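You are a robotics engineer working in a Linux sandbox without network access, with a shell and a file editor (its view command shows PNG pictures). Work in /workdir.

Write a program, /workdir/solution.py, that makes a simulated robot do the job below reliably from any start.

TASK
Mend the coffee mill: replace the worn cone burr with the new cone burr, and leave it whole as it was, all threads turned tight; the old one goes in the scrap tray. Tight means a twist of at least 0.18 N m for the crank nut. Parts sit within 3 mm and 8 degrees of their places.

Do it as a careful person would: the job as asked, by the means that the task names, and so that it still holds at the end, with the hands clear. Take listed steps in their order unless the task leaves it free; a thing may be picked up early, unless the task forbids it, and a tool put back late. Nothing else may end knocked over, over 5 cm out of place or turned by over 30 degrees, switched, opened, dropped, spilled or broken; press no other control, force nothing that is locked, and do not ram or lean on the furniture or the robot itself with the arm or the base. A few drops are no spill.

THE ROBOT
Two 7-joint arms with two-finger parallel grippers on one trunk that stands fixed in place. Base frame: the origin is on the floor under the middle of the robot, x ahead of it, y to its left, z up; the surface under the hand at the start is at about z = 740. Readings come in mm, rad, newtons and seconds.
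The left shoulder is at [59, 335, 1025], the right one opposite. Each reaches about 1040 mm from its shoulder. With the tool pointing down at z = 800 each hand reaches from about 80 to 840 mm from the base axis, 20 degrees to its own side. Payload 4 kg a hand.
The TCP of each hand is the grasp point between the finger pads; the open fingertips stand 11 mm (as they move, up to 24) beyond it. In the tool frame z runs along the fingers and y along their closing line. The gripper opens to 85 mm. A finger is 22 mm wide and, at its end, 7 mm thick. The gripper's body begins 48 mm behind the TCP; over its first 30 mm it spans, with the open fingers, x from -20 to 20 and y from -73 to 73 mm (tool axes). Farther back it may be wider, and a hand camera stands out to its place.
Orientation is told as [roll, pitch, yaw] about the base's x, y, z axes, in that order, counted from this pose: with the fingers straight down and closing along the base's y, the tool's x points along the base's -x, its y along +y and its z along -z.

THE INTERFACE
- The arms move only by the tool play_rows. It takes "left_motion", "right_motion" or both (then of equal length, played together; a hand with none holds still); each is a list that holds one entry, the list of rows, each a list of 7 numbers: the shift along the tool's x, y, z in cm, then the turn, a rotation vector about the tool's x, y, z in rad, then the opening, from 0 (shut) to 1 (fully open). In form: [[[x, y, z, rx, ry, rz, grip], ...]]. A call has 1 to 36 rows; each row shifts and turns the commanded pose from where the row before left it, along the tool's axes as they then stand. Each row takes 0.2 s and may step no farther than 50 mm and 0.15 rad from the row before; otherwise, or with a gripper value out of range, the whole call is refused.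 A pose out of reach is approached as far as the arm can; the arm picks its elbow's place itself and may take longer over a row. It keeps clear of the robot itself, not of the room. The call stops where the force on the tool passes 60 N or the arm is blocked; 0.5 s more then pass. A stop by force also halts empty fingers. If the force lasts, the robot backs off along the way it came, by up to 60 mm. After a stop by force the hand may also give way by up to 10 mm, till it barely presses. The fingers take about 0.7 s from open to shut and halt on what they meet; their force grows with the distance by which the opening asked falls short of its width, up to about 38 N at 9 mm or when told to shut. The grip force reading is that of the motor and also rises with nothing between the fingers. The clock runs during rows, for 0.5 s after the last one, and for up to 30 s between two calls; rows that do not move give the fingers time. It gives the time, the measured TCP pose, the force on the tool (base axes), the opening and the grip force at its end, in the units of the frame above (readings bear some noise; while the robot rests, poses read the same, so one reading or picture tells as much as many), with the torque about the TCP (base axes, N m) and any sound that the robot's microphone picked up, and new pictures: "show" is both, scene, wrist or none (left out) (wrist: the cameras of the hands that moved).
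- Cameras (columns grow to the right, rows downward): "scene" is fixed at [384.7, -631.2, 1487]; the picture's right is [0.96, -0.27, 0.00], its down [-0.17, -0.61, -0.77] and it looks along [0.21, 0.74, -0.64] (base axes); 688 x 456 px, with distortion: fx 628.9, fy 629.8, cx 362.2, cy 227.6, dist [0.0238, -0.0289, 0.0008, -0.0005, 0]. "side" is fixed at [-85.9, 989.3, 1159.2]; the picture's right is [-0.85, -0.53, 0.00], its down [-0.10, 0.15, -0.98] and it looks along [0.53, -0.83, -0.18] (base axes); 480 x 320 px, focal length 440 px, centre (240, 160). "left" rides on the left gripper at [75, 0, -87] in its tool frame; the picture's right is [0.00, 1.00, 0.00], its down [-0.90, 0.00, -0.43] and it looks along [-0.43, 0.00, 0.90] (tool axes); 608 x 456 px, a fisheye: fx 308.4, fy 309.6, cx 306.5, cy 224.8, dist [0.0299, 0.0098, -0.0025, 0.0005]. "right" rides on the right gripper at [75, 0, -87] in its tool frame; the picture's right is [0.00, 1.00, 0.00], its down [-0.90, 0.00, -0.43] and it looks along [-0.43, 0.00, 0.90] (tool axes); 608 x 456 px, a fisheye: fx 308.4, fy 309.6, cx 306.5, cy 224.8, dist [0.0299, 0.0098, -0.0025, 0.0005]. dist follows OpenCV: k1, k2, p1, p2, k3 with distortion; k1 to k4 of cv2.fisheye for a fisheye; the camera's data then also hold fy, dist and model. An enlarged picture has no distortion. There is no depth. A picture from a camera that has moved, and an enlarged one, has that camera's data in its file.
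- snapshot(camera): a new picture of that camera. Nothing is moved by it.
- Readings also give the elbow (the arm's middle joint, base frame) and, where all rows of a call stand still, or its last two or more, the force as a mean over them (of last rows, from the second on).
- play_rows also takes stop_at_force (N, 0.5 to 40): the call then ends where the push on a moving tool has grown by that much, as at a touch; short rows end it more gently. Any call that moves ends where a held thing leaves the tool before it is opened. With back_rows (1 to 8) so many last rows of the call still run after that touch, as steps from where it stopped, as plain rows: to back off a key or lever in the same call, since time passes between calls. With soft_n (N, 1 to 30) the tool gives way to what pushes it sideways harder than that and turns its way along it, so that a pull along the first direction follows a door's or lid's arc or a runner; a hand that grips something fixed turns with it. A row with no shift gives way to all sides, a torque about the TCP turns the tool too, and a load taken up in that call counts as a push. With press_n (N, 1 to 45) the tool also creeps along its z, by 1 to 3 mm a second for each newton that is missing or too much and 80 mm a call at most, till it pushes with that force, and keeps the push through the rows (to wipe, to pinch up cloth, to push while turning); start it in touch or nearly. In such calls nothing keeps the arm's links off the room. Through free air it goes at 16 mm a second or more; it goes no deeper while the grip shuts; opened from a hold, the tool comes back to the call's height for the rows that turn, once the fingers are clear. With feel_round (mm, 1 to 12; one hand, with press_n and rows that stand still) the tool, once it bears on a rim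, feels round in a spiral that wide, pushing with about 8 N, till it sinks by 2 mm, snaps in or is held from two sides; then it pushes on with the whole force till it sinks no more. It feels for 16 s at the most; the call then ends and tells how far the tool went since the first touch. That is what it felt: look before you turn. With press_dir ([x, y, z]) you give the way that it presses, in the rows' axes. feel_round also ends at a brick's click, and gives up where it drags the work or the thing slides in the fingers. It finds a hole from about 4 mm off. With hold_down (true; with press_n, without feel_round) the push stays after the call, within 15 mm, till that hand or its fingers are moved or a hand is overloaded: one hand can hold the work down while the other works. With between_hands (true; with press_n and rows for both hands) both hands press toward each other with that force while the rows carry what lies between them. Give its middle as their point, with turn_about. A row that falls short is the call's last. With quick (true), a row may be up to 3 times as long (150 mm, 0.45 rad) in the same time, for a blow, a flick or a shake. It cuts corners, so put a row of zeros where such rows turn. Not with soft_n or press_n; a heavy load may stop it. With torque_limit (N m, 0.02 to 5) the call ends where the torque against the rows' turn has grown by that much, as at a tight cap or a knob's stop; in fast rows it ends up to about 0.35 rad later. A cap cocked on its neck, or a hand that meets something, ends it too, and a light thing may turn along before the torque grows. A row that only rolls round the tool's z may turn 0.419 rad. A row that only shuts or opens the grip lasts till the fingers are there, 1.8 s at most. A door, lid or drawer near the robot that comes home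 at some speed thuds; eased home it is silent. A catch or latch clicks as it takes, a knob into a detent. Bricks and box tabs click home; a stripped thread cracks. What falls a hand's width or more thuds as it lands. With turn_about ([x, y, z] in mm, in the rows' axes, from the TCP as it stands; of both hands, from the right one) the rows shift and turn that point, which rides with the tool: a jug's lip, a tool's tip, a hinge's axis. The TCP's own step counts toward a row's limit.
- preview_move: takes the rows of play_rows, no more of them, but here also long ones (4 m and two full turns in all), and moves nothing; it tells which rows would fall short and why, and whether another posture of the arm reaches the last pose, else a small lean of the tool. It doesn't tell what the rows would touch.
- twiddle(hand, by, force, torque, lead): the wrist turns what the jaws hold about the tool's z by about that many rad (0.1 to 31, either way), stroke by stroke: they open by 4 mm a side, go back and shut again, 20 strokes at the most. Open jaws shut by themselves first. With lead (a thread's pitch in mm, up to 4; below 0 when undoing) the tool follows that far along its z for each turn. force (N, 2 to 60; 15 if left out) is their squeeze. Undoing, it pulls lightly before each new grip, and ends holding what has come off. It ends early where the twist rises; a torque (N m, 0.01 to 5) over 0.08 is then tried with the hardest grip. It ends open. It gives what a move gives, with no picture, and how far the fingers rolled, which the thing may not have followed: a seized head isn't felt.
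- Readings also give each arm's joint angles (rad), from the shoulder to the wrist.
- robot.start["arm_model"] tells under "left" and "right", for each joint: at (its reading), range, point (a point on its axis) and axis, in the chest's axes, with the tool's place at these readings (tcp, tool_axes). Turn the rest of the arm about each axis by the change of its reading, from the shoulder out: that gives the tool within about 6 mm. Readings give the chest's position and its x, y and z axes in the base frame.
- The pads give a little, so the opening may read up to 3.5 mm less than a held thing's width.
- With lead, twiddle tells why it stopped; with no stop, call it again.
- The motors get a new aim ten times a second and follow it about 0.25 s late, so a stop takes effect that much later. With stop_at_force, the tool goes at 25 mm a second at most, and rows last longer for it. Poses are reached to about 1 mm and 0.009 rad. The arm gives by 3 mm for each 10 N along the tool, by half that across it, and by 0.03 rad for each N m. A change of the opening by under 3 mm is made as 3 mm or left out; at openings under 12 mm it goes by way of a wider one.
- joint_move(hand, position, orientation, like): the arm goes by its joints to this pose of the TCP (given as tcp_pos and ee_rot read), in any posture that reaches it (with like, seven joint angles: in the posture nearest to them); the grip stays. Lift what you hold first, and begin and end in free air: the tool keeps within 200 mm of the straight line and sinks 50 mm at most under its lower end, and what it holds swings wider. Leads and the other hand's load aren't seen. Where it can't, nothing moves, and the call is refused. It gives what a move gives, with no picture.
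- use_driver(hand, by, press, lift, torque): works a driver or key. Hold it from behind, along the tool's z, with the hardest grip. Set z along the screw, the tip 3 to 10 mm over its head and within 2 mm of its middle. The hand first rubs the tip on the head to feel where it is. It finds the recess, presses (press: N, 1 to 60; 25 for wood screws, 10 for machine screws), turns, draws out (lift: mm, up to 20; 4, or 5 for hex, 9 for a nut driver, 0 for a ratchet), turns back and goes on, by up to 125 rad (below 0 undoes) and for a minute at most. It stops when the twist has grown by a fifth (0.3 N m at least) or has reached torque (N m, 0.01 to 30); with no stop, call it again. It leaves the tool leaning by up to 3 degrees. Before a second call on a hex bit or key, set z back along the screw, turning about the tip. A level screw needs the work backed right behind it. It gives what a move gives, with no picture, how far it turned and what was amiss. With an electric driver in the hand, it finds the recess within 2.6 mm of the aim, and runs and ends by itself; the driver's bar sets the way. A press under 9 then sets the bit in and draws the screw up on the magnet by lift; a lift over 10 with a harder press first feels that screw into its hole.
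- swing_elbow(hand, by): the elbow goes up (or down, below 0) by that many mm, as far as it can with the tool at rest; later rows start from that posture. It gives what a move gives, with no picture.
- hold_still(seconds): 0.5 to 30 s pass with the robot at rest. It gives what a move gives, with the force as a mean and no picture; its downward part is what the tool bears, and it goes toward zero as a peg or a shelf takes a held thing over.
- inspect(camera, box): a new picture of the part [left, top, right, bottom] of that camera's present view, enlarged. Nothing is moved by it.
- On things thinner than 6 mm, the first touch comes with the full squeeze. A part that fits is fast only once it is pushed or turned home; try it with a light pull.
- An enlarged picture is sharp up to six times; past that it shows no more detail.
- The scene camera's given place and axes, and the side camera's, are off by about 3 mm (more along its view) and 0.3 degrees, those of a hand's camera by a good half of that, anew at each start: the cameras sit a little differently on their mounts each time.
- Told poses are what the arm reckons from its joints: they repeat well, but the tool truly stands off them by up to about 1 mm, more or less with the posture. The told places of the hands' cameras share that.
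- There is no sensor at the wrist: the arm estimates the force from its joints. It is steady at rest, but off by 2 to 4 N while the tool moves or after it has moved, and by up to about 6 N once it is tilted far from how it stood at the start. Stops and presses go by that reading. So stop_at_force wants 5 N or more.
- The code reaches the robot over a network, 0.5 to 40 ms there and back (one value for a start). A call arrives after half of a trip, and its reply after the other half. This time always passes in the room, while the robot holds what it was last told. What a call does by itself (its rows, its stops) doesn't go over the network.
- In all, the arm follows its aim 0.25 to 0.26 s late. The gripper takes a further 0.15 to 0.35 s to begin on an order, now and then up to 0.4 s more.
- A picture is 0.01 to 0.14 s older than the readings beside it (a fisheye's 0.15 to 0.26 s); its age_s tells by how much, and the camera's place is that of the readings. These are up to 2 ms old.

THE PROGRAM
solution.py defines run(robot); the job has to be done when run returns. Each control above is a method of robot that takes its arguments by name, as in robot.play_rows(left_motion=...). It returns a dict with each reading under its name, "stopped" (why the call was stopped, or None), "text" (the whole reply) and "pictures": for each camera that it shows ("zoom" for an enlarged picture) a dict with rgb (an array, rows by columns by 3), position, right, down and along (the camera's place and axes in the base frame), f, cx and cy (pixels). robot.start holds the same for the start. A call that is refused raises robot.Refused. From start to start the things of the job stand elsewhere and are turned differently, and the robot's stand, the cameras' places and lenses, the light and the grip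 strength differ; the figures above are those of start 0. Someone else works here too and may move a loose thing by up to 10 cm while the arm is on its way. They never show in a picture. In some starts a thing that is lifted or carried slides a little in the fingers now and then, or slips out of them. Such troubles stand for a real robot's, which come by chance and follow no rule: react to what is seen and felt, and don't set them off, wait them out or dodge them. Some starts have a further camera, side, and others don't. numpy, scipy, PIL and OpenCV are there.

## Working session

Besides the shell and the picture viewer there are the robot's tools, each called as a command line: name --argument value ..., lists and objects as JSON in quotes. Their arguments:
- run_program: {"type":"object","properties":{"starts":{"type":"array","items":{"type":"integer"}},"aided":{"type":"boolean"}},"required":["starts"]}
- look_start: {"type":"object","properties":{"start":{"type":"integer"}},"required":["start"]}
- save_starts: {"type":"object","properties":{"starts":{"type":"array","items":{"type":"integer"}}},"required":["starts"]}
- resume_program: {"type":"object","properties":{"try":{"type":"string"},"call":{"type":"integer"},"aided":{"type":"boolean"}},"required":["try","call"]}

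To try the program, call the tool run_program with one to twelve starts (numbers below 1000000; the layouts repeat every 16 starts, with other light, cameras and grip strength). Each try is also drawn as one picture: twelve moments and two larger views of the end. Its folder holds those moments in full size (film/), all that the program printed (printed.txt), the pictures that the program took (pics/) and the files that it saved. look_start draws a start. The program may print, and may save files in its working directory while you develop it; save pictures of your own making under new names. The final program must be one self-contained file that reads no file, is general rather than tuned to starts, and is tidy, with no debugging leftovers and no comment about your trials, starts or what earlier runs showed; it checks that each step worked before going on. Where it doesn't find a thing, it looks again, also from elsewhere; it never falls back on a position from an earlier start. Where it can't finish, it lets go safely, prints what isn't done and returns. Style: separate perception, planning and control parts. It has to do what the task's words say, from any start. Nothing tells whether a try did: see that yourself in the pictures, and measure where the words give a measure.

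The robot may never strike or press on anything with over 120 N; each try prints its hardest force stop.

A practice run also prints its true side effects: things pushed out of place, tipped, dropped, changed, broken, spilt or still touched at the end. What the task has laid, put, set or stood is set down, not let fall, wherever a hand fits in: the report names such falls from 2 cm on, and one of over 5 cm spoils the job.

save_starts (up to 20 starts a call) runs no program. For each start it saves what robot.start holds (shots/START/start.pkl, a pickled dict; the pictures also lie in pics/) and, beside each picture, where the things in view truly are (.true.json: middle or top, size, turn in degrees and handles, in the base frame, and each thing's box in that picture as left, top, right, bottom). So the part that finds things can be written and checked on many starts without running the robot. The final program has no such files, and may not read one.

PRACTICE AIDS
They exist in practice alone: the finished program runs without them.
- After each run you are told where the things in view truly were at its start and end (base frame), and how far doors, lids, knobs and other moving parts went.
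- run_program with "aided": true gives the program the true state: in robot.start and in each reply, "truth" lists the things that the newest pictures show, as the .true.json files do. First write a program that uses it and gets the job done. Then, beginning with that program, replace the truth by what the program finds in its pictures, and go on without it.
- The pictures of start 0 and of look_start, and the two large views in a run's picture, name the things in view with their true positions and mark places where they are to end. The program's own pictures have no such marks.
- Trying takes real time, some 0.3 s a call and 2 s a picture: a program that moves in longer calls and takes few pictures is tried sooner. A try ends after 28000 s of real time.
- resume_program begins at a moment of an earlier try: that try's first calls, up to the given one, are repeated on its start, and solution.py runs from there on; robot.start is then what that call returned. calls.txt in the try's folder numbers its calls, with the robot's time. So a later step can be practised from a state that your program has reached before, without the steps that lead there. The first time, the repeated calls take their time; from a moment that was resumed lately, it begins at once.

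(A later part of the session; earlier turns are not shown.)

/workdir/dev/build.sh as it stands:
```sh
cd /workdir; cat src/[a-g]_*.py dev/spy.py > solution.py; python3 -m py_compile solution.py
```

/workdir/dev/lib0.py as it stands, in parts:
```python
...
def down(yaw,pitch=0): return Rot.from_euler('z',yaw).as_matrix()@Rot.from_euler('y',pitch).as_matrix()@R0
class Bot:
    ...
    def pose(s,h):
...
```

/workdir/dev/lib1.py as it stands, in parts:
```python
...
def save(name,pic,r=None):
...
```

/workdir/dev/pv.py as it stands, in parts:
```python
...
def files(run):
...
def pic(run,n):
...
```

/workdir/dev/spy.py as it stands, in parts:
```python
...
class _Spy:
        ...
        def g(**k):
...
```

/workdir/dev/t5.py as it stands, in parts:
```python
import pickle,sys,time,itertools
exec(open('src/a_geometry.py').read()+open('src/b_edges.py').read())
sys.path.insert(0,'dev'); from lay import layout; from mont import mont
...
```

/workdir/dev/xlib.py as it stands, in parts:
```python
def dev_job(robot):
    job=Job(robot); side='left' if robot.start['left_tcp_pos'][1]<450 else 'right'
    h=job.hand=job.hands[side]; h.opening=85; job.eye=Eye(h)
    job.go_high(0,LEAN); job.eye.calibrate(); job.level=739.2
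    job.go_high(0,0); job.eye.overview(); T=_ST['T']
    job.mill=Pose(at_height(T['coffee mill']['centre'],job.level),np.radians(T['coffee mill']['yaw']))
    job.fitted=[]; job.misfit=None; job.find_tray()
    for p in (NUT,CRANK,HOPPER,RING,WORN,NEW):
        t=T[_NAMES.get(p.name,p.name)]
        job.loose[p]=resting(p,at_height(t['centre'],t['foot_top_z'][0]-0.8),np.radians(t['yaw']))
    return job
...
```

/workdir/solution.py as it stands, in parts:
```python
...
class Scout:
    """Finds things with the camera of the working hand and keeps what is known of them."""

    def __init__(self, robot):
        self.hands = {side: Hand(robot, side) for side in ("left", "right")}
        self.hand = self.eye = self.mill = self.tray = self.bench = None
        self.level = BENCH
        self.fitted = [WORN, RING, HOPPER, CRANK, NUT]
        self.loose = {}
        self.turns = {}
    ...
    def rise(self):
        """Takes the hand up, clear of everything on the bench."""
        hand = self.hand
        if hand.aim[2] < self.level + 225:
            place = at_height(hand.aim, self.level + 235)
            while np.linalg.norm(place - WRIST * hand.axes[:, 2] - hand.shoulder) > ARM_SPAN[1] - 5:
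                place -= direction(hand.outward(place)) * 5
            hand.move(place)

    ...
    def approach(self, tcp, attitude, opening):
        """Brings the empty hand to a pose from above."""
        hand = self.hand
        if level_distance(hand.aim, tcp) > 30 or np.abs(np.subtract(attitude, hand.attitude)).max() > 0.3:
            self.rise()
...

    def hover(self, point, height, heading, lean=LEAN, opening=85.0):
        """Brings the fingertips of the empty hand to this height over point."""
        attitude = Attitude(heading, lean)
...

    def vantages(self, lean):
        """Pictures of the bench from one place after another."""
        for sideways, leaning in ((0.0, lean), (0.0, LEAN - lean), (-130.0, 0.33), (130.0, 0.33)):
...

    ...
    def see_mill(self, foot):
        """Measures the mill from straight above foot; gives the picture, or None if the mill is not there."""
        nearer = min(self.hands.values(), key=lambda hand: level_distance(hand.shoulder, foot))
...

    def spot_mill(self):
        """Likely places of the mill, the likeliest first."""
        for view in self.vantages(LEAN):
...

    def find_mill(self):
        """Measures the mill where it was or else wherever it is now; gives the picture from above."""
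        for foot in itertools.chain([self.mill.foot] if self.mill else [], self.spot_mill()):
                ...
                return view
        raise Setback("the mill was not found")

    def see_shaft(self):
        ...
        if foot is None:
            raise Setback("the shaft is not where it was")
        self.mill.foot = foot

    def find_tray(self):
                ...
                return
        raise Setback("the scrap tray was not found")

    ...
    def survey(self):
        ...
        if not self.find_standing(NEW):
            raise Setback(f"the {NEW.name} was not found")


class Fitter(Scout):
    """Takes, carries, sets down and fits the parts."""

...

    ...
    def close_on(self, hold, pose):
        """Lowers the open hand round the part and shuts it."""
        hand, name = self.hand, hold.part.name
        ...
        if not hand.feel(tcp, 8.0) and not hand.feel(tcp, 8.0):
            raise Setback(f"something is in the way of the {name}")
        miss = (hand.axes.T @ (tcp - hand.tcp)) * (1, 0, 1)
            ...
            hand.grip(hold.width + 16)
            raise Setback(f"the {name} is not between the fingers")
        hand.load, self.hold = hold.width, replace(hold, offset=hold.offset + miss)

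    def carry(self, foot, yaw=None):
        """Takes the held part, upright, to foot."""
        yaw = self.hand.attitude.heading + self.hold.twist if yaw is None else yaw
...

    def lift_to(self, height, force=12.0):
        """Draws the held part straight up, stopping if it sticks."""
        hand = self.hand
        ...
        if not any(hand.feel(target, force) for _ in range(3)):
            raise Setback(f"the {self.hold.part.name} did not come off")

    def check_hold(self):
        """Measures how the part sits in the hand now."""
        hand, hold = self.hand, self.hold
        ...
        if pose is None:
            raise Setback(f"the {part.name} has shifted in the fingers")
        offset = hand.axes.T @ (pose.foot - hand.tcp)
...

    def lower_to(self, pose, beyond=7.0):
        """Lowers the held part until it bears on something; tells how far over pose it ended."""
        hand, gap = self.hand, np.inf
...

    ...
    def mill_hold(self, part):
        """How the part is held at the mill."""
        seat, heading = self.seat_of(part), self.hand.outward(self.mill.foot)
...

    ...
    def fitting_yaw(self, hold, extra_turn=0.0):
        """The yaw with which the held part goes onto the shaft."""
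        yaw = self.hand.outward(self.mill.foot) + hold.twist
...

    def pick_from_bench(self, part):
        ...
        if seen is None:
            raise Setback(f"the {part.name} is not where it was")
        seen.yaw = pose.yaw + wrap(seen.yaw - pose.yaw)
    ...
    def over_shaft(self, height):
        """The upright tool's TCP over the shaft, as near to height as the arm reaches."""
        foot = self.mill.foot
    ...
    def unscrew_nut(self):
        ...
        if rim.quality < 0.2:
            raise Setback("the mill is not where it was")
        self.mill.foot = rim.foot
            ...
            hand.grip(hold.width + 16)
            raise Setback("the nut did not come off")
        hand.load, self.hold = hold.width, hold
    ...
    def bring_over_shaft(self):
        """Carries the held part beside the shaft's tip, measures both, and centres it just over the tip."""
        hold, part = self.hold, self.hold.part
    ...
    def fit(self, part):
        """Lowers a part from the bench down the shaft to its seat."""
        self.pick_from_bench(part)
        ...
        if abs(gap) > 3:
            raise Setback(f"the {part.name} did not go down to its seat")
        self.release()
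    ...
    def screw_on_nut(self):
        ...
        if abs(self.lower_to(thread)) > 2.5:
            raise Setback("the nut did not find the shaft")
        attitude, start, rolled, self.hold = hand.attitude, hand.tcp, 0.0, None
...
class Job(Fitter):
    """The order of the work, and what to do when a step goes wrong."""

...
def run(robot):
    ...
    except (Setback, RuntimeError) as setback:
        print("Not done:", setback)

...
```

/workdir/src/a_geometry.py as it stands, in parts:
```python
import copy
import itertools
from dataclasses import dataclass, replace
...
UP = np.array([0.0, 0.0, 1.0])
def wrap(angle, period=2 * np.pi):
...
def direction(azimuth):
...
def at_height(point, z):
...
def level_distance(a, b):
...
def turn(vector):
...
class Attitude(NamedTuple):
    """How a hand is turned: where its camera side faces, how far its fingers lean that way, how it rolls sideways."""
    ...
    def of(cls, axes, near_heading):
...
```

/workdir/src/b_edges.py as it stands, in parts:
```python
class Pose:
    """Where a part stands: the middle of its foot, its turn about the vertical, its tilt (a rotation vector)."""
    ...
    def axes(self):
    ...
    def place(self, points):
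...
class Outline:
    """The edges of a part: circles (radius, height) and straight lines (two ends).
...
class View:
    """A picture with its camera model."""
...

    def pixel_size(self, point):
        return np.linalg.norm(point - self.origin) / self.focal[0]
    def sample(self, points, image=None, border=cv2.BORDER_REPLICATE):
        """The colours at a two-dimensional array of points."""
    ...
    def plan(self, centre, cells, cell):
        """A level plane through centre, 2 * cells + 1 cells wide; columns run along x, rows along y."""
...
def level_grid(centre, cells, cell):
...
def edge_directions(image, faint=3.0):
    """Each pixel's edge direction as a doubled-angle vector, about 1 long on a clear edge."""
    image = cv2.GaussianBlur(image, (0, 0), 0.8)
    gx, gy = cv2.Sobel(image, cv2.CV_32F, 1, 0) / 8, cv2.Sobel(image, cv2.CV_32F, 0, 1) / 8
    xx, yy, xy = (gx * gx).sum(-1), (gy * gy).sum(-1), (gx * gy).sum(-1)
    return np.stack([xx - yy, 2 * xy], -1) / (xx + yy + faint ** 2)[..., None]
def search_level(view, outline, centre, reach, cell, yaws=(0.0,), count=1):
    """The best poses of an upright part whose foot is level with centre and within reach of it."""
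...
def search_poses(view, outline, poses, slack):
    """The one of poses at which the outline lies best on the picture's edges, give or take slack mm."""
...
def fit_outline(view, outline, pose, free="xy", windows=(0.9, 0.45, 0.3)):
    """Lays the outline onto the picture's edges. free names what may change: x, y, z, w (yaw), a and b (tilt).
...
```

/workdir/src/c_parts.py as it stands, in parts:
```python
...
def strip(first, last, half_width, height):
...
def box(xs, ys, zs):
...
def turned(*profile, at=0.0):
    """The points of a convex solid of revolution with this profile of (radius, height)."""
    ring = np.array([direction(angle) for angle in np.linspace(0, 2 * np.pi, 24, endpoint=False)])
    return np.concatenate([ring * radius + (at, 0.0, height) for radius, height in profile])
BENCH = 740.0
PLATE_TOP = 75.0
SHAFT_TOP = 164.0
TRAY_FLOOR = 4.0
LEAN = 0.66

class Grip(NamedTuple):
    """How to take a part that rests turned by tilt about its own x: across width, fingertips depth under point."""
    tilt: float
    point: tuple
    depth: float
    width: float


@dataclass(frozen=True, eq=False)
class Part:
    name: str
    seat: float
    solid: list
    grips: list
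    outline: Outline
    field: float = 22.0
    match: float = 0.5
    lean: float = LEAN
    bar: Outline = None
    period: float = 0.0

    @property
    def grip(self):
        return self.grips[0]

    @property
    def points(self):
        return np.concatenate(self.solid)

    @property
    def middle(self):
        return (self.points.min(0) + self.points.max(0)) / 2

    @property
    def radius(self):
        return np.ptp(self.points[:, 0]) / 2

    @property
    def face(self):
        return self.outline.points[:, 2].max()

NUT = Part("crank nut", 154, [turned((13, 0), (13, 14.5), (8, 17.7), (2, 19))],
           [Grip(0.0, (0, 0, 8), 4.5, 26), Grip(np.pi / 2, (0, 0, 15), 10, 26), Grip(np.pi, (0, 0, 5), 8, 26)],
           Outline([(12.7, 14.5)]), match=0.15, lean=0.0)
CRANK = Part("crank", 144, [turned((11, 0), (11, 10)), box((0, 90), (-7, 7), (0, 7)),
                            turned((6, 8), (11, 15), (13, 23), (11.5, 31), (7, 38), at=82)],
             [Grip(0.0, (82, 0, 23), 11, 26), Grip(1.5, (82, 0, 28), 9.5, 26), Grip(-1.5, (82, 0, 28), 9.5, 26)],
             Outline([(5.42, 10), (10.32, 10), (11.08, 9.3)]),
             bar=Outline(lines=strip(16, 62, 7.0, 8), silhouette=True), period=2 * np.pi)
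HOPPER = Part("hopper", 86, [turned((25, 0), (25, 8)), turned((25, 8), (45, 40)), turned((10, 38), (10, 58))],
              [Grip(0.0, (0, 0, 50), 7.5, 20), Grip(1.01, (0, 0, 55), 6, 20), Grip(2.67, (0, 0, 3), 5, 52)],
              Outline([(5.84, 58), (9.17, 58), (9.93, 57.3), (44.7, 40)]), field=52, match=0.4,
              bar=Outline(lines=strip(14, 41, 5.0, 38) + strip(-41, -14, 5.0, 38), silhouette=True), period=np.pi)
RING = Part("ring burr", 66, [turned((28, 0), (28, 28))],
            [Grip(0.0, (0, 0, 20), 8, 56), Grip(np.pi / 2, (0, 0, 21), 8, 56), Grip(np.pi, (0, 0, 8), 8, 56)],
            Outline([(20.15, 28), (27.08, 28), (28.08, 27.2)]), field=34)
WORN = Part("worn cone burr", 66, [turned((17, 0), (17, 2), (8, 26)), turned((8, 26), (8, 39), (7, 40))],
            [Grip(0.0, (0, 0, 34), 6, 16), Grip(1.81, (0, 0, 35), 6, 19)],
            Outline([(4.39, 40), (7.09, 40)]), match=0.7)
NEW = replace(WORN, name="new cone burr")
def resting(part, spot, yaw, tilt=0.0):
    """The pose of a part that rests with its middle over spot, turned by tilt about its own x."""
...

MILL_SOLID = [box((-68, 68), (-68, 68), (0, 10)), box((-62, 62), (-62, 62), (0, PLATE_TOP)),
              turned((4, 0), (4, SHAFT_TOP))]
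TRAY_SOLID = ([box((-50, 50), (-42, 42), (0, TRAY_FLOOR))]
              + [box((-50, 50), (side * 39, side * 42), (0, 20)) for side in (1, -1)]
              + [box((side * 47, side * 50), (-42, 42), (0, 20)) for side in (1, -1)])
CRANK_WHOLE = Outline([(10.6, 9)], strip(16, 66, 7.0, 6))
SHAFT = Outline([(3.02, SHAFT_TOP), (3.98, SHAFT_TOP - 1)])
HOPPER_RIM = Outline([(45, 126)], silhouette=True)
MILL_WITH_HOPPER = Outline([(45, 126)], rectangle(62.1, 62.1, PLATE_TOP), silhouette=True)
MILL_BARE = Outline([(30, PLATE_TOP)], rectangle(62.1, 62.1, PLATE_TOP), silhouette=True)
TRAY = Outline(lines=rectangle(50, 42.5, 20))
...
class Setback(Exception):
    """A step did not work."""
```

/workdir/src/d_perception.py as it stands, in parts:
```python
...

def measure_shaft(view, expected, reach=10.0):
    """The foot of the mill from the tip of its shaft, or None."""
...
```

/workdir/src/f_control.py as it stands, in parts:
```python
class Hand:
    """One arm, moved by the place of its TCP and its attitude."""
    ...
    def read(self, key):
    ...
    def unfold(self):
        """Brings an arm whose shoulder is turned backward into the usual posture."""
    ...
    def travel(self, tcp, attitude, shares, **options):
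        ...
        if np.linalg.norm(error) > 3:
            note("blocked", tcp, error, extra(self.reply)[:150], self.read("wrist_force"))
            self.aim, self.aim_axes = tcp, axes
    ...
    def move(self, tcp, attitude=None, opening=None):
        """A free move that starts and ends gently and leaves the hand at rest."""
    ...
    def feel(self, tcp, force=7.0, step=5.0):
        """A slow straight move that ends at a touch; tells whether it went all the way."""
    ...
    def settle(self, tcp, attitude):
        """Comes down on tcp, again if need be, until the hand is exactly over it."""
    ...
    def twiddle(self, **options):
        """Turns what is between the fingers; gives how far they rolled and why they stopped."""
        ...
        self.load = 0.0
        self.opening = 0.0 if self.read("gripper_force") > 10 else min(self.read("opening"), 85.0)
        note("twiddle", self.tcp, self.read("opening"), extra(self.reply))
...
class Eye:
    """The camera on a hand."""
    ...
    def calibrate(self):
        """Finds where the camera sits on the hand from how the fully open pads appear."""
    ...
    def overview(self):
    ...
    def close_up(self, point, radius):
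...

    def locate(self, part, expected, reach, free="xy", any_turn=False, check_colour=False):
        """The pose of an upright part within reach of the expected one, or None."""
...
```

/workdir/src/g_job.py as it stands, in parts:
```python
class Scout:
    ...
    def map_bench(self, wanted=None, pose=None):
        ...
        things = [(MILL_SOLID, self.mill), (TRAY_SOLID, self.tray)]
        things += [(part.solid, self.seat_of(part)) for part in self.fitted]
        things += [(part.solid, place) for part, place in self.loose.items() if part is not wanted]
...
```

View /workdir/dev/m1.png

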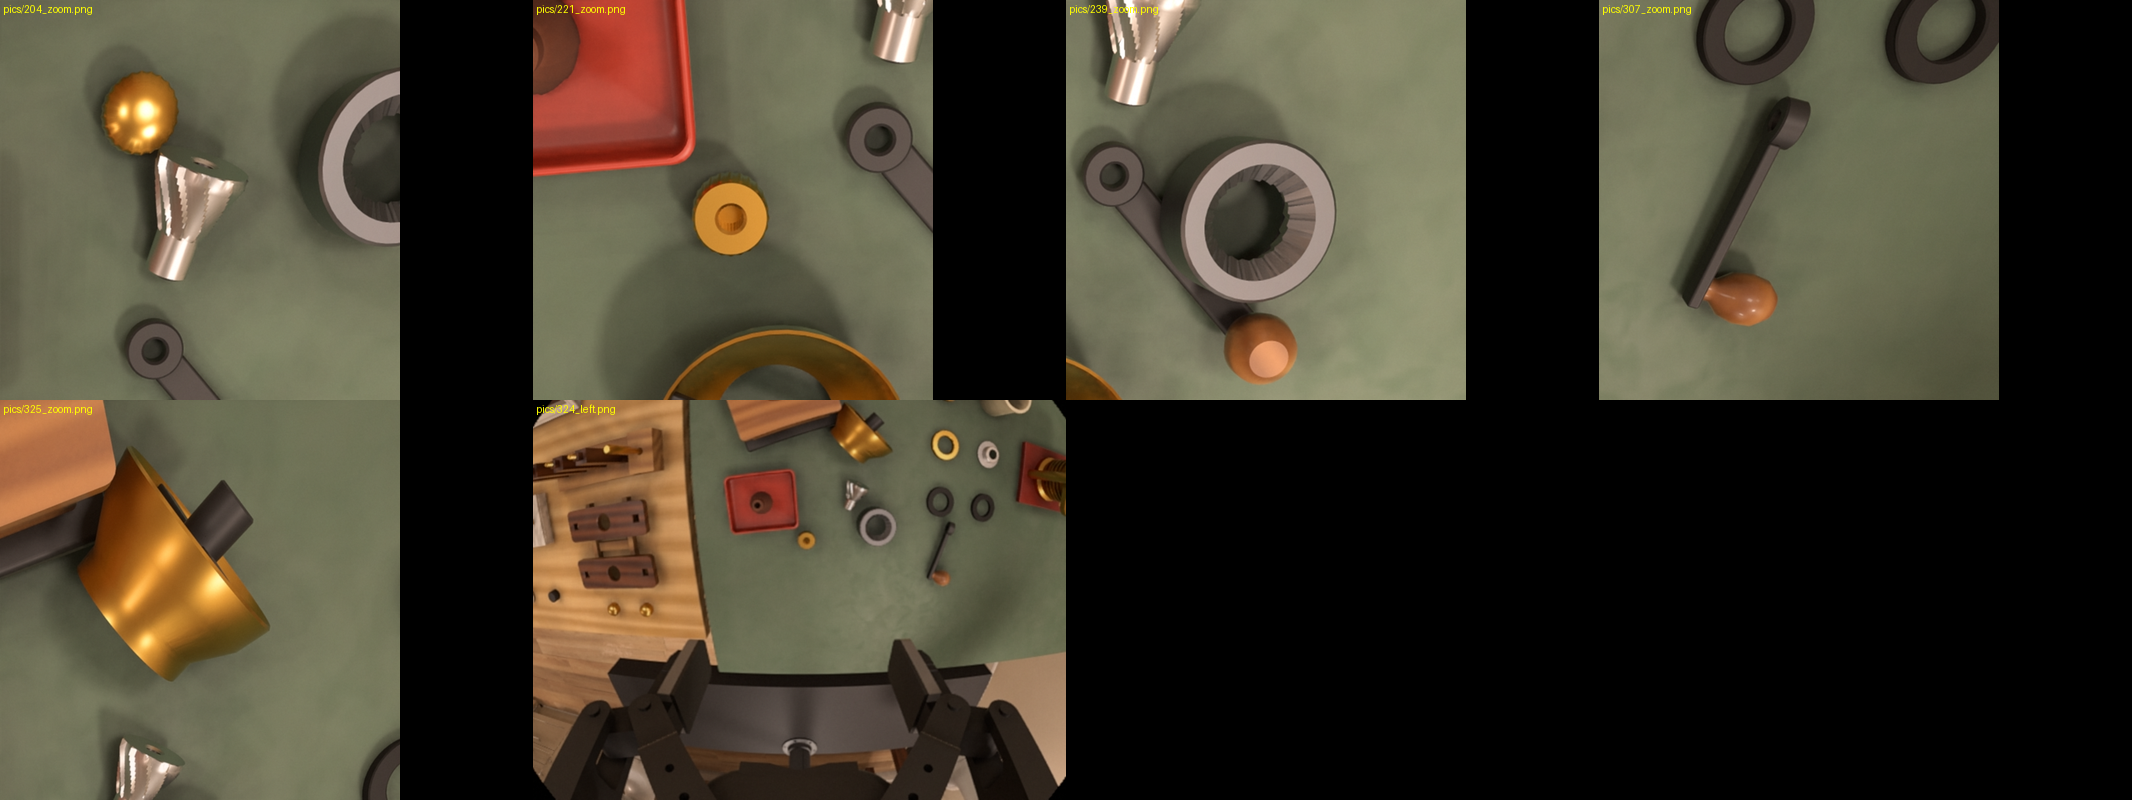

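```bash
cd /workdir && python3 - <<'E'
p='src/b_edges.py'; s=open(p).read()
s=s.replace('''    def pixel_size(self, point):''','''    def cast(self, points, level):
        """The places on a level plane that these points hide."""
        return self.origin + (points - self.origin) * (self.origin[2] - level) / (self.origin[2] - points[..., 2:])

    def pixel_size(self, point):''')
open(p,'w').write(s)
p='src/c_parts.py'; s=open(p).read()
s=s.replace("np.linspace(0, 2 * np.pi, 24, endpoint=False)","np.linspace(0, 2 * np.pi, 36, endpoint=False)")
s=s.replace("    outline: Outline\n    field","    outline: Outline\n    underside: list\n    field")
s=s.replace("Outline([(12.7, 14.5)]), match","Outline([(12.7, 14.5)]), [12.3, 5.3], match")
s=s.replace("(11.08, 9.3)]),","(11.08, 9.3)]), [],")
s=s.replace("(44.7, 40)]), field","(44.7, 40)]), [29.5], field")
s=s.replace("(28.08, 27.2)]), field","(28.08, 27.2)]), [27.1, 19], field")
s=s.replace("(7.09, 40)]), match","(7.09, 40)]), [], match")
s=s.replace("[turned((25, 0), (25, 8)), turned((25, 8), (45, 40)),","[turned((30, 0), (30, 10)), turned((30, 10), (45, 40)),")
s=s.replace("Grip(1.01,","Grip(1.22,").replace("Grip(1.5,","Grip(1.34,").replace("Grip(-1.5,","Grip(-1.34,").replace("(0, 0, 3), 5, 52)","(0, 0, 3), 5, 60)")
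open(p,'w').write(s)
p='src/d_perception.py'; s=open(p).read()
s=s.replace('''def measure_shaft(''','''def sketch(view, part, pose, centre, cells, cell):
    """A drawing of the part as the plan view about centre would show it: its silhouette and the end that faces up."""
    facing = pose.axes[:, 2] @ (view.origin - centre) / np.linalg.norm(view.origin - centre)
    circles = part.outline.circles if facing > 0.6 else [(radius, 0) for radius in part.underside if facing < -0.6]
    shapes = [np.array(part.solid, object), *([turned(circle)] for circle in sorted(circles, reverse=True))]
    image = np.zeros((2 * cells + 1, 2 * cells + 1), np.uint8)
    for index, pieces in enumerate(shapes):
        for piece in pieces:
            spots = (view.cast(pose.place(piece), centre[2]) - centre)[:, :2] / cell + cells
            cv2.fillConvexPoly(image, cv2.convexHull(np.int32(16 * spots)), 30 * (1 + index % 2), cv2.LINE_AA, 4)
    return np.float32(image)[..., None]


def recognise(view, part, spot, reach):
    """The resting pose of the part near spot that matches the picture best, and the grip that goes with it."""
    cell, centre = part.radius / 30, spot + UP * 12
    cells, span = 48, int(reach / cell)
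    edges, grid = edge_directions(view.plan(centre, cells + span, cell)), level_grid(spot, span, cell)
    best = (Pose(spot), part.grip)
    for grip in part.grips:
        for yaw in np.arange(0, 2 * np.pi, 0.07) if part is CRANK or grip.tilt % np.pi else [0.0]:
            pattern = edge_directions(sketch(view, part, resting(part, spot, yaw, grip.tilt), centre, cells, cell))
            scores = cv2.matchTemplate(edges, pattern / np.linalg.norm(pattern, axis=-1).sum(), cv2.TM_CCORR)
            if scores.max() > best[0].quality:
                best = (resting(part, grid.reshape(-1, 3)[scores.argmax()], yaw, grip.tilt), grip)
                best[0].quality = float(scores.max())
    return best


def measure_shaft(''').replace("np.array(part.solid, object)","part.solid")
open(p,'w').write(s)
E
cat > dev/lib.py <<'E'
import glob,sys,os
sys.path.insert(0,'/workdir/dev')
exec(''.join(open(f).read() for f in sorted(glob.glob('/workdir/src/[a-g]_*.py'))))
from pv import pic,files
from PIL import Image
def note(*a): pass
NAMES={NUT:'crank nut',CRANK:'mill crank',HOPPER:'mill hopper',RING:'ring burr',WORN:'worn cone burr',NEW:'cone burr'}
def load(run,n):
    p=pic(run,n); v=View(p); side='left' if '_left' in str(files(run)) else 'right'
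    cal=[l for l in open(f'/workdir/runs/{run}/log.txt') if 'calibrate' in l and int(l.split()[0])<=n][-1]
    r=p['read']; side=min(('left','right'),key=lambda s:np.linalg.norm(np.array(r[s+'_tcp_pos'])-v.origin))
    ax=Rotation.from_euler('xyz',r[side+'_ee_rot']).as_matrix()@np.diag([-1.,1,-1])
    v.origin=v.origin-ax@np.array(cal.split('[')[1].split(']')[0].split(),float)
    return v,{t['name']:t for t in p['truth'] or []}
def overlay(v,part,pose,size=330):
    c=pose.place(part.middle); cell=part.radius*3.2/size; n=size//2
    im=np.uint8(v.plan(c,n,cell)); sk=sketch(v,part,pose,c,n,cell)[...,0]
    e=cv2.Canny(np.uint8(sk*4),50,100)>0; im[e]=(0,255,255); return im
def sheet(ims,cols=4,path='/workdir/dev/m1.png'):
    h,w=ims[0].shape[:2]; out=np.zeros((h*((len(ims)-1)//cols+1),w*min(cols,len(ims)),3),np.uint8)
    for i,im in enumerate(ims): out[i//cols*h:i//cols*h+h,i%cols*w:i%cols*w+w]=im
    Image.fromarray(out).save(path)
E
cat > dev/t1.py <<'E'
from lib import *
import time
ims=[]
for run in ('027_start0','028_start0'):
    for l in open(f'/workdir/runs/{run}/log.txt'):
        if 'closeup' not in l: continue
        n=int(l.split()[0]); part=next(p for p in (NUT,CRANK,HOPPER,RING,WORN,NEW) if f'closeup {p.name} ' in l)
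        v,T=load(run,n); t=T[NAMES[part]]; spot=at_height(t['centre'],739.2)+(5,-4,0)
        t0=time.time(); pose,g=recognise(v,part,spot,15)
        print(run,n,part.name,'tilt',t.get('tilt'),'->',round(np.degrees(g.tilt)),'q %.2f'%pose.quality,np.round(pose.place(part.middle)-t['centre'],1),'%.1fs'%(time.time()-t0),
          'others',' '.join('%.2f'%recognise(v,o,spot,15)[0].quality for o in (NUT,CRANK,HOPPER,RING,NEW) if o is not part))
        if t.get('tilt',0)>5: ims.append(overlay(v,part,pose))
sheet(ims)
E
cd dev && python3 t1.py
```

```text
Traceback (most recent call last):
  File "/workdir/dev/t1.py", line 9, in <module>
    t0=time.time(); pose,g=recognise(v,part,spot,15)
                           ~~~~~~~~~^^^^^^^^^^^^^^^^
  File "<string>", line 409, in recognise
cv2.error: OpenCV(4.12.0) /io/opencv/modules/imgproc/src/templmatch.cpp:1168: error: (-215:Assertion failed) (depth == CV_8U || depth == CV_32F) && type == _templ.type() && _img.dims() <= 2 in function 'matchTemplate'
```

View /workdir/dev/m1.png

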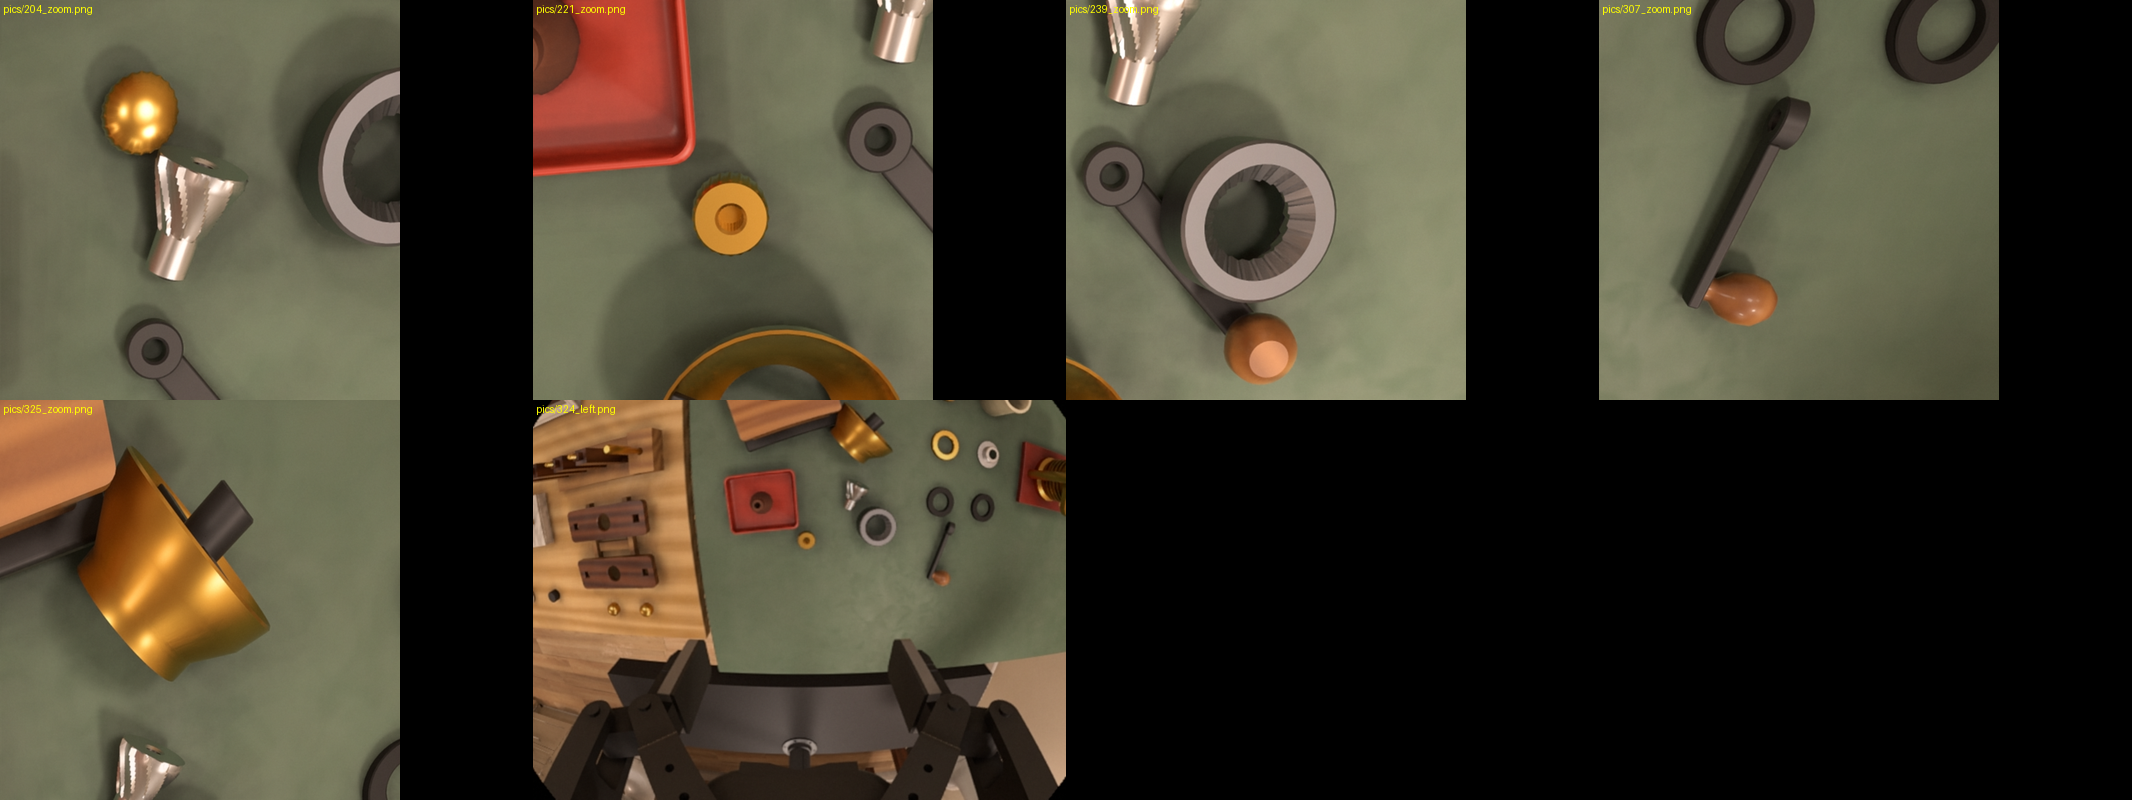

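```bash
cd /workdir && sed -i 's/return np.float32(image)\[..., None\]/return np.dstack([np.float32(image)] * 3)/' src/d_perception.py && cd dev && python3 t1.py
```

```text
027_start0 65 crank nut tilt 90 -> 90 q 0.75 [ 0.7 -0.5 -0.8] 0.3s others 0.18 0.13 0.22 0.36
027_start0 97 hopper tilt 70 -> 70 q 0.64 [-1.   0.5 -2.3] 0.4s others 0.40 0.37 0.43 0.37
028_start0 21 new cone burr tilt 104 -> 104 q 0.59 [-1.2  4.5 -1.5] 0.3s others 0.36 0.41 0.28 0.32
028_start0 37 crank nut tilt 180 -> 180 q 0.78 [-0.6  0.8 -0.3] 0.3s others 0.32 0.24 0.27 0.33
028_start0 53 ring burr tilt 8 -> 180 q 0.73 [-0.6 -0.3 -4.8] 0.2s others 0.46 0.39 0.39 0.41
028_start0 69 crank tilt 0 -> 0 q 0.63 [-2.1  1.3 -0.8] 0.6s others 0.48 0.39 0.66 0.35
028_start0 84 crank tilt 0 -> 0 q 0.64 [-2.1  1.3 -0.8] 0.6s others 0.46 0.37 0.50 0.39
028_start0 99 crank tilt 0 -> 0 q 0.64 [-0.3  3.1 -0.8] 0.6s others 0.40 0.37 0.46 0.38
028_start0 117 crank tilt 77 -> -77 q 0.71 [-0.3  4.8  1.3] 0.6s others 0.21 0.32 0.25 0.26
028_start0 133 hopper tilt 70 -> 70 q 0.71 [-1.   2.  -2.3] 0.4s others 0.43 0.32 0.36 0.52
```

View /workdir/dev/m1.png

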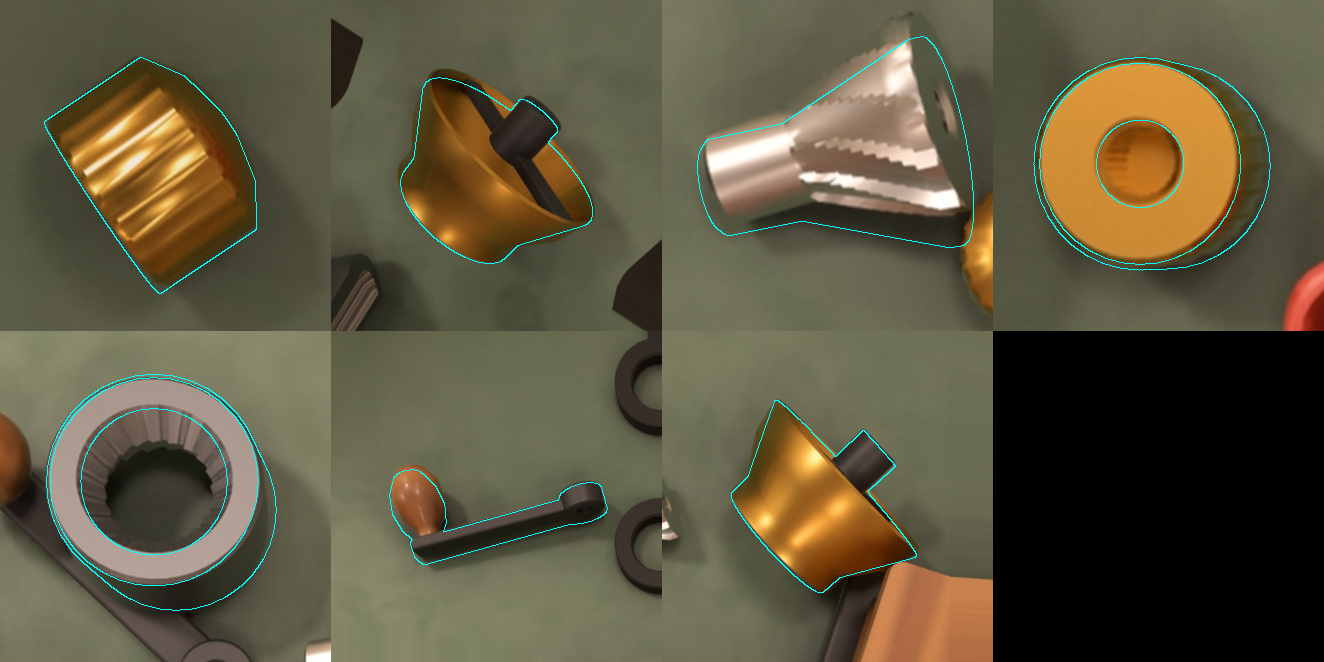

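```bash
cd /workdir && cat > src/d_perception.py <<'E'

def measure_turn(view, part, pose, expected=None):
    """The pose with the yaw at which the part's arm or bar lies."""
    yaws = np.arange(0, part.period, 0.015) if expected is None else expected + np.arange(-0.5, 0.5, 0.015)
    found = search_poses(view, part.bar, [Pose(pose.foot, yaw, pose.tilt) for yaw in yaws], 0.6)
    fitted = fit_outline(view, part.bar, found, "w", (0.9, 0.6))
    note("turn", part.name, np.degrees(fitted.yaw), found.quality, fitted.quality)
    return Pose(pose.foot, fitted.yaw, pose.tilt, found.quality)


def measure_part(view, part, expected, reach, free="xy"):
    """The pose of an upright part within reach of the expected one."""
    cell = max(0.5 if part is NUT else 0.25, view.pixel_size(expected.foot))
    found = search_level(view, part.outline, expected.foot, reach, cell)[0]
    windows = (1.0, 0.8) if part is NUT else (0.45, 0.3)
    pose = fit_outline(view, part.outline, Pose(found.foot, expected.yaw), free, windows)
    note("measure", part.name, pose.foot, found.quality, pose.quality, redness(view, part, pose))
    pose.quality *= found.quality > 0.4
    return pose


def measure_shaft(view, expected, reach=10.0):
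    """The foot of the mill from the tip of its shaft, or None."""
    found = search_level(view, SHAFT, expected, reach, 0.2)[0]
    pose = fit_outline(view, SHAFT, found, "xy", (0.4, 0.25))
    note("shaft", pose.foot, found.quality, pose.quality)
    return pose.foot if pose.quality > 0.45 else None


def measure_mill(view, outline, expected, reach):
    """The pose of the mill seen from straight above, or None."""
    found = search_level(view, outline, expected, reach, 1.0, np.radians(np.arange(0, 90, 1.5)))[0]
    pose = fit_outline(view, outline, found, "xyzw", (1.5, 1.0, 0.5))
    note("mill", pose.foot, np.degrees(pose.yaw), found.quality, pose.quality)
    return pose if found.quality > 0.4 and pose.quality > 0.25 else None


def find_tray(view, centre, reach):
    """The pose of the red tray within reach of centre, or None."""
    for pose in search_level(view, TRAY, centre, reach, 2.0, np.radians(np.arange(0, 180, 4)), count=3):
        red, green, _ = np.median(view.plan(pose.foot + UP * TRAY_FLOOR, 8, 4.0), axis=(0, 1))
        note("tray", pose.foot, pose.quality, red / green)
        if pose.quality > 0.6 and red > 1.5 * green:
            return pose
    return None


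def draw(view, layers, centre, cells, cell):
    """Layers of convex solids as the plan view about centre would show them, in two shades by turns."""
    image = np.zeros((2 * cells + 1, 2 * cells + 1), np.uint8)
    for index, pieces in enumerate(layers):
        for piece in pieces:
            spots = (view.cast(piece, centre[2]) - centre)[:, :2] / cell + cells
            cv2.fillConvexPoly(image, cv2.convexHull(np.int32(16 * spots)), 50 * (1 + index % 2), cv2.LINE_AA, 4)
    return image


def sketch(view, part, pose):
    """The layers in which a part is drawn: its body, then the circles on the end that faces the camera."""
    facing = pose.axes[:, 2] @ (view.origin - pose.foot) / np.linalg.norm(view.origin - pose.foot)
    circles = part.outline.circles if facing > 0.6 else [(radius, 0) for radius in part.underside if facing < -0.6]
    return [part.pieces(pose), *([pose.place(turned(circle))] for circle in sorted(circles, reverse=True))]


def redness(view, part, pose):
    """Red over green within the part's silhouette."""
    plan = (pose.place(part.middle), 40, part.radius / 30)
    red, green, _ = view.plan(*plan)[draw(view, [part.pieces(pose)], *plan) > 0].T
    return np.median(red / np.maximum(green, 1.0))


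def has_colour_of(view, part, pose):
    """Tells brass and rust from steel."""
    return (redness(view, part, pose) > 1.32) == part.reddish


def recognise(view, part, spot, reach, others):
    """The resting pose near spot in which the part matches the picture best, leaving out the other things."""
    cell, cells, centre = part.radius / 30, 48, spot + UP * 12
    span = int(reach / cell)
    edges = edge_directions(view.plan(centre, cells + span, cell))
    edges[cv2.dilate(draw(view, [others], centre, cells + span, cell), np.ones((5, 5))) > 0] = 0
    spots, best = level_grid(spot, span, cell).reshape(-1, 3), Resting(part, spot, 0.0, 0.0)
    for tilt in part.grips:
        for yaw in [0.0] if part.is_round(tilt) else np.arange(0, 2 * np.pi, 0.07):
            drawing = draw(view, sketch(view, part, Resting(part, spot, yaw, tilt)), centre, cells, cell)
            pattern = edge_directions(np.float32(drawing))
            scores = cv2.matchTemplate(edges, pattern / np.linalg.norm(pattern, axis=-1).sum(), cv2.TM_CCORR)
            if scores.max() > best.quality:
                best = Resting(part, spots[scores.argmax()], yaw, tilt, float(scores.max()))
    best.quality -= 0.1 * (not has_colour_of(view, part, best))
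    return best


def tints(view, centre, cells, cell):
    """The plan view as green against purple and red against blue, on a scale that shadows hardly change."""
    image = view.sample(level_grid(centre, cells, cell), border=cv2.BORDER_CONSTANT)
    red, green, blue = np.moveaxis(np.log(cv2.GaussianBlur(image, (0, 0), 0.7) + 4.0), -1, 0)
    return np.stack([green - (red + blue) / 2, (red - blue) / 2], -1)


def bare_bench(view, centre, cells, cell):
    """Which cells of the plan view show the bare working surface, taken to have the commonest colour."""
    plan = tints(view, centre, cells, cell)
    inner = (slice(cells * 2 // 3, -cells * 2 // 3),) * 2
    return np.linalg.norm(plan - np.median(plan[inner], axis=(0, 1)), axis=-1) < 0.06


def new_things(before, view, centre, size, others):
    """The places of things of about this size that the earlier picture does not show, leaving out the others."""
    plan = (centre, 200, 2.0)
    changed = np.linalg.norm(tints(view, *plan) - tints(before, *plan), axis=-1) > 0.06
    changed &= ~bare_bench(view, *plan) & (cv2.dilate(draw(view, [others], *plan), np.ones((5, 5))) == 0)
    solid = cv2.morphologyEx(np.float32(changed), cv2.MORPH_OPEN, np.ones((3, 3)))
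    share, grid, places = cv2.GaussianBlur(solid, (0, 0), size / 4), level_grid(*plan), []
    while share.max() > 0.08 and len(places) < 8:
        places.append(grid.reshape(-1, 3)[share.argmax()])
        share[np.linalg.norm(grid - places[-1], axis=-1) < size + 20] = 0
    return places
E
cat > src/e_planning.py <<'E'

WRIST, FOREARM, UPPER_ARM = 309.5, 314.3, 420.8
ARM_SPAN = (310.0, 732.0)
WRIST_BEND = 1.83
TRUNK_CLEARANCE = 245.0
TRAVEL_HEIGHT = 235.0
LEANS = (-0.6, -0.3, 0.0, 0.33, LEAN, 1.0)
AWKWARD = 500.0


def fingertip(width):
    """How far beyond the TCP the fingers end at this opening."""
    return 57.15 * np.sqrt(1 - ((width / 2 - 4.6) / 57.15) ** 2) - 33.0


def lowest_corner(width, axes):
    return np.array([-11.0 * np.sign(round(axes[2, 0], 1)), 0.0, fingertip(width)])


@functools.cache
def hand_shape(width):
    """Points on the back and the front of a hand that is open around this width, in the tool frame."""
    fingers = width / 2 + 8
    body = [(fingertip(width), -11, 11, fingers + 8), (0, -12, 12, fingers + 14), (-20, -16, 16, fingers + 30),
            (-45, -20, 20, 73), (-75, -38, 38, 73), (-120, -50, 50, 50), (-WRIST, -55, 55, 55)]
    camera = [(-65, 60, 90, 25), (-110, 60, 100, 25)]
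    slices = [between for run in (body, camera) for first, last in zip(run, run[1:])
              for between in np.linspace(first, last, min(2 + int(first[0] - last[0]) // 15, 7))]
    return np.array([(x, y, z) for z, back, front, half in slices for x in (back, front)
                     for y in np.linspace(-half, half, 9)])


def overreach(shoulder, tcp, attitude):
    """By how many mm the wrist would be too far out, too near to the shoulder or the trunk, or bent too far back."""
    fingers = attitude.axes[:, 2]
    wrist = tcp - WRIST * fingers
    span = np.linalg.norm(wrist - shoulder, axis=-1)
    leeway = np.arccos(np.clip((span ** 2 + FOREARM ** 2 - UPPER_ARM ** 2) / (2 * span * FOREARM), -1, 1))
    bend = np.arccos((wrist - shoulder) @ fingers / span) - leeway
    excesses = (ARM_SPAN[0] - span, span - ARM_SPAN[1], TRUNK_CLEARANCE - np.hypot(wrist[..., 0], wrist[..., 1]),
                (bend - WRIST_BEND) * WRIST)
    return np.maximum(excesses, 0).sum(0)


def upright_ceiling(shoulder, point):
    """The highest place over point for the TCP with the tool straight down."""
    return shoulder[2] - WRIST + np.sqrt(max(ARM_SPAN[1] ** 2 - level_distance(shoulder, point) ** 2, 0.0))


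@dataclass
class Hold:
    """How a part sits in the hand: its foot in the tool frame, the lean at which it is upright, its yaw to the hand."""
    part: Part
    width: float
    offset: np.ndarray
    lean: float
    twist: float

    @classmethod
    def planned(cls, part, pose, heading, lean=None, tilt=0.0):
        grip, lean = part.grips[tilt], part.lean if lean is None else lean
        axes = turn(pose.tilt) @ Attitude(heading, lean).axes
        tip = pose.axes @ grip.point - UP * grip.depth
        return cls(part, grip.width, lowest_corner(grip.width, axes) - axes.T @ tip, lean, pose.yaw - heading)

    def tool(self, pose):
        """The TCP and the attitude that bring the part to pose."""
        heading = pose.yaw - self.twist
        axes = turn(pose.tilt) @ Attitude(heading, self.lean).axes
        return pose.foot - axes @ self.offset, Attitude.of(axes, heading)


def ways_to_take(part, pose, outward):
    """The holds on a resting part with which it can be turned about its own x, each with the pose it is meant for."""
    tilt = pose.rest_tilt
    yaws = np.arange(0, np.pi, 0.2) if part.is_round(tilt) else [pose.yaw]
    for yaw, side, lean in itertools.product(yaws, (1, -1), LEANS):
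        if lean * side * np.sin(tilt) < 0.01:
            meant = Resting(part, pose.spot, yaw, tilt)
            heading = outward + wrap(yaw - side * np.pi / 2 - outward)
            yield Hold.planned(part, meant, heading, lean + side * tilt, tilt), meant


def righted(tilt):
    """The tilt that is left when the hand has swung a part toward upright."""
    return np.sign(tilt) * max(abs(tilt) - (LEANS[-1] - LEANS[0]), 0.0)


def can_right(hold, tilt):
    return LEANS[0] - 0.01 < hold.lean - np.sin(hold.twist) * righted(tilt) < LEANS[-1] + 0.01


class BenchMap:
    """How high things stand on the bench; whatever is neither bare bench nor known counts as tall."""

    CELL, CELLS, TALL = 4.0, 130, 130.0

    def __init__(self, view, level, shoulder, obstacles, harmless):
        self.centre, self.shoulder = np.array([450.0, 0.0, level]), shoulder
        plan = (self.centre, self.CELLS, self.CELL)
        self.grid, bare = level_grid(*plan), bare_bench(view, *plan)
        known = cv2.dilate(draw(view, [obstacles + harmless], *plan), np.ones((3, 3))) > 0
        tops = np.float32(~bare & ~known) * self.TALL
        for piece in sorted(obstacles, key=lambda piece: piece[:, 2].max()):
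            cv2.fillConvexPoly(tops, cv2.convexHull(self.cells(piece)), piece[:, 2].max() - level + 2)
        self.tops = cv2.dilate(tops, np.ones((3, 3)))
        self.room = cv2.distanceTransform(np.uint8(bare & (tops == 0)), cv2.DIST_L2, 5) * self.CELL

    def cells(self, points):
        cells = np.round((points - self.centre)[..., :2] / self.CELL).astype(np.int32) + self.CELLS
        return np.clip(cells, 0, 2 * self.CELLS)

    def look_up(self, layer, points):
        cells = self.cells(points)
        return layer[cells[..., 1], cells[..., 0]]

    def awkwardness(self, hold, pose):
        """The cost of having the hand on a part at pose: things in its way, reach, wrist twist."""
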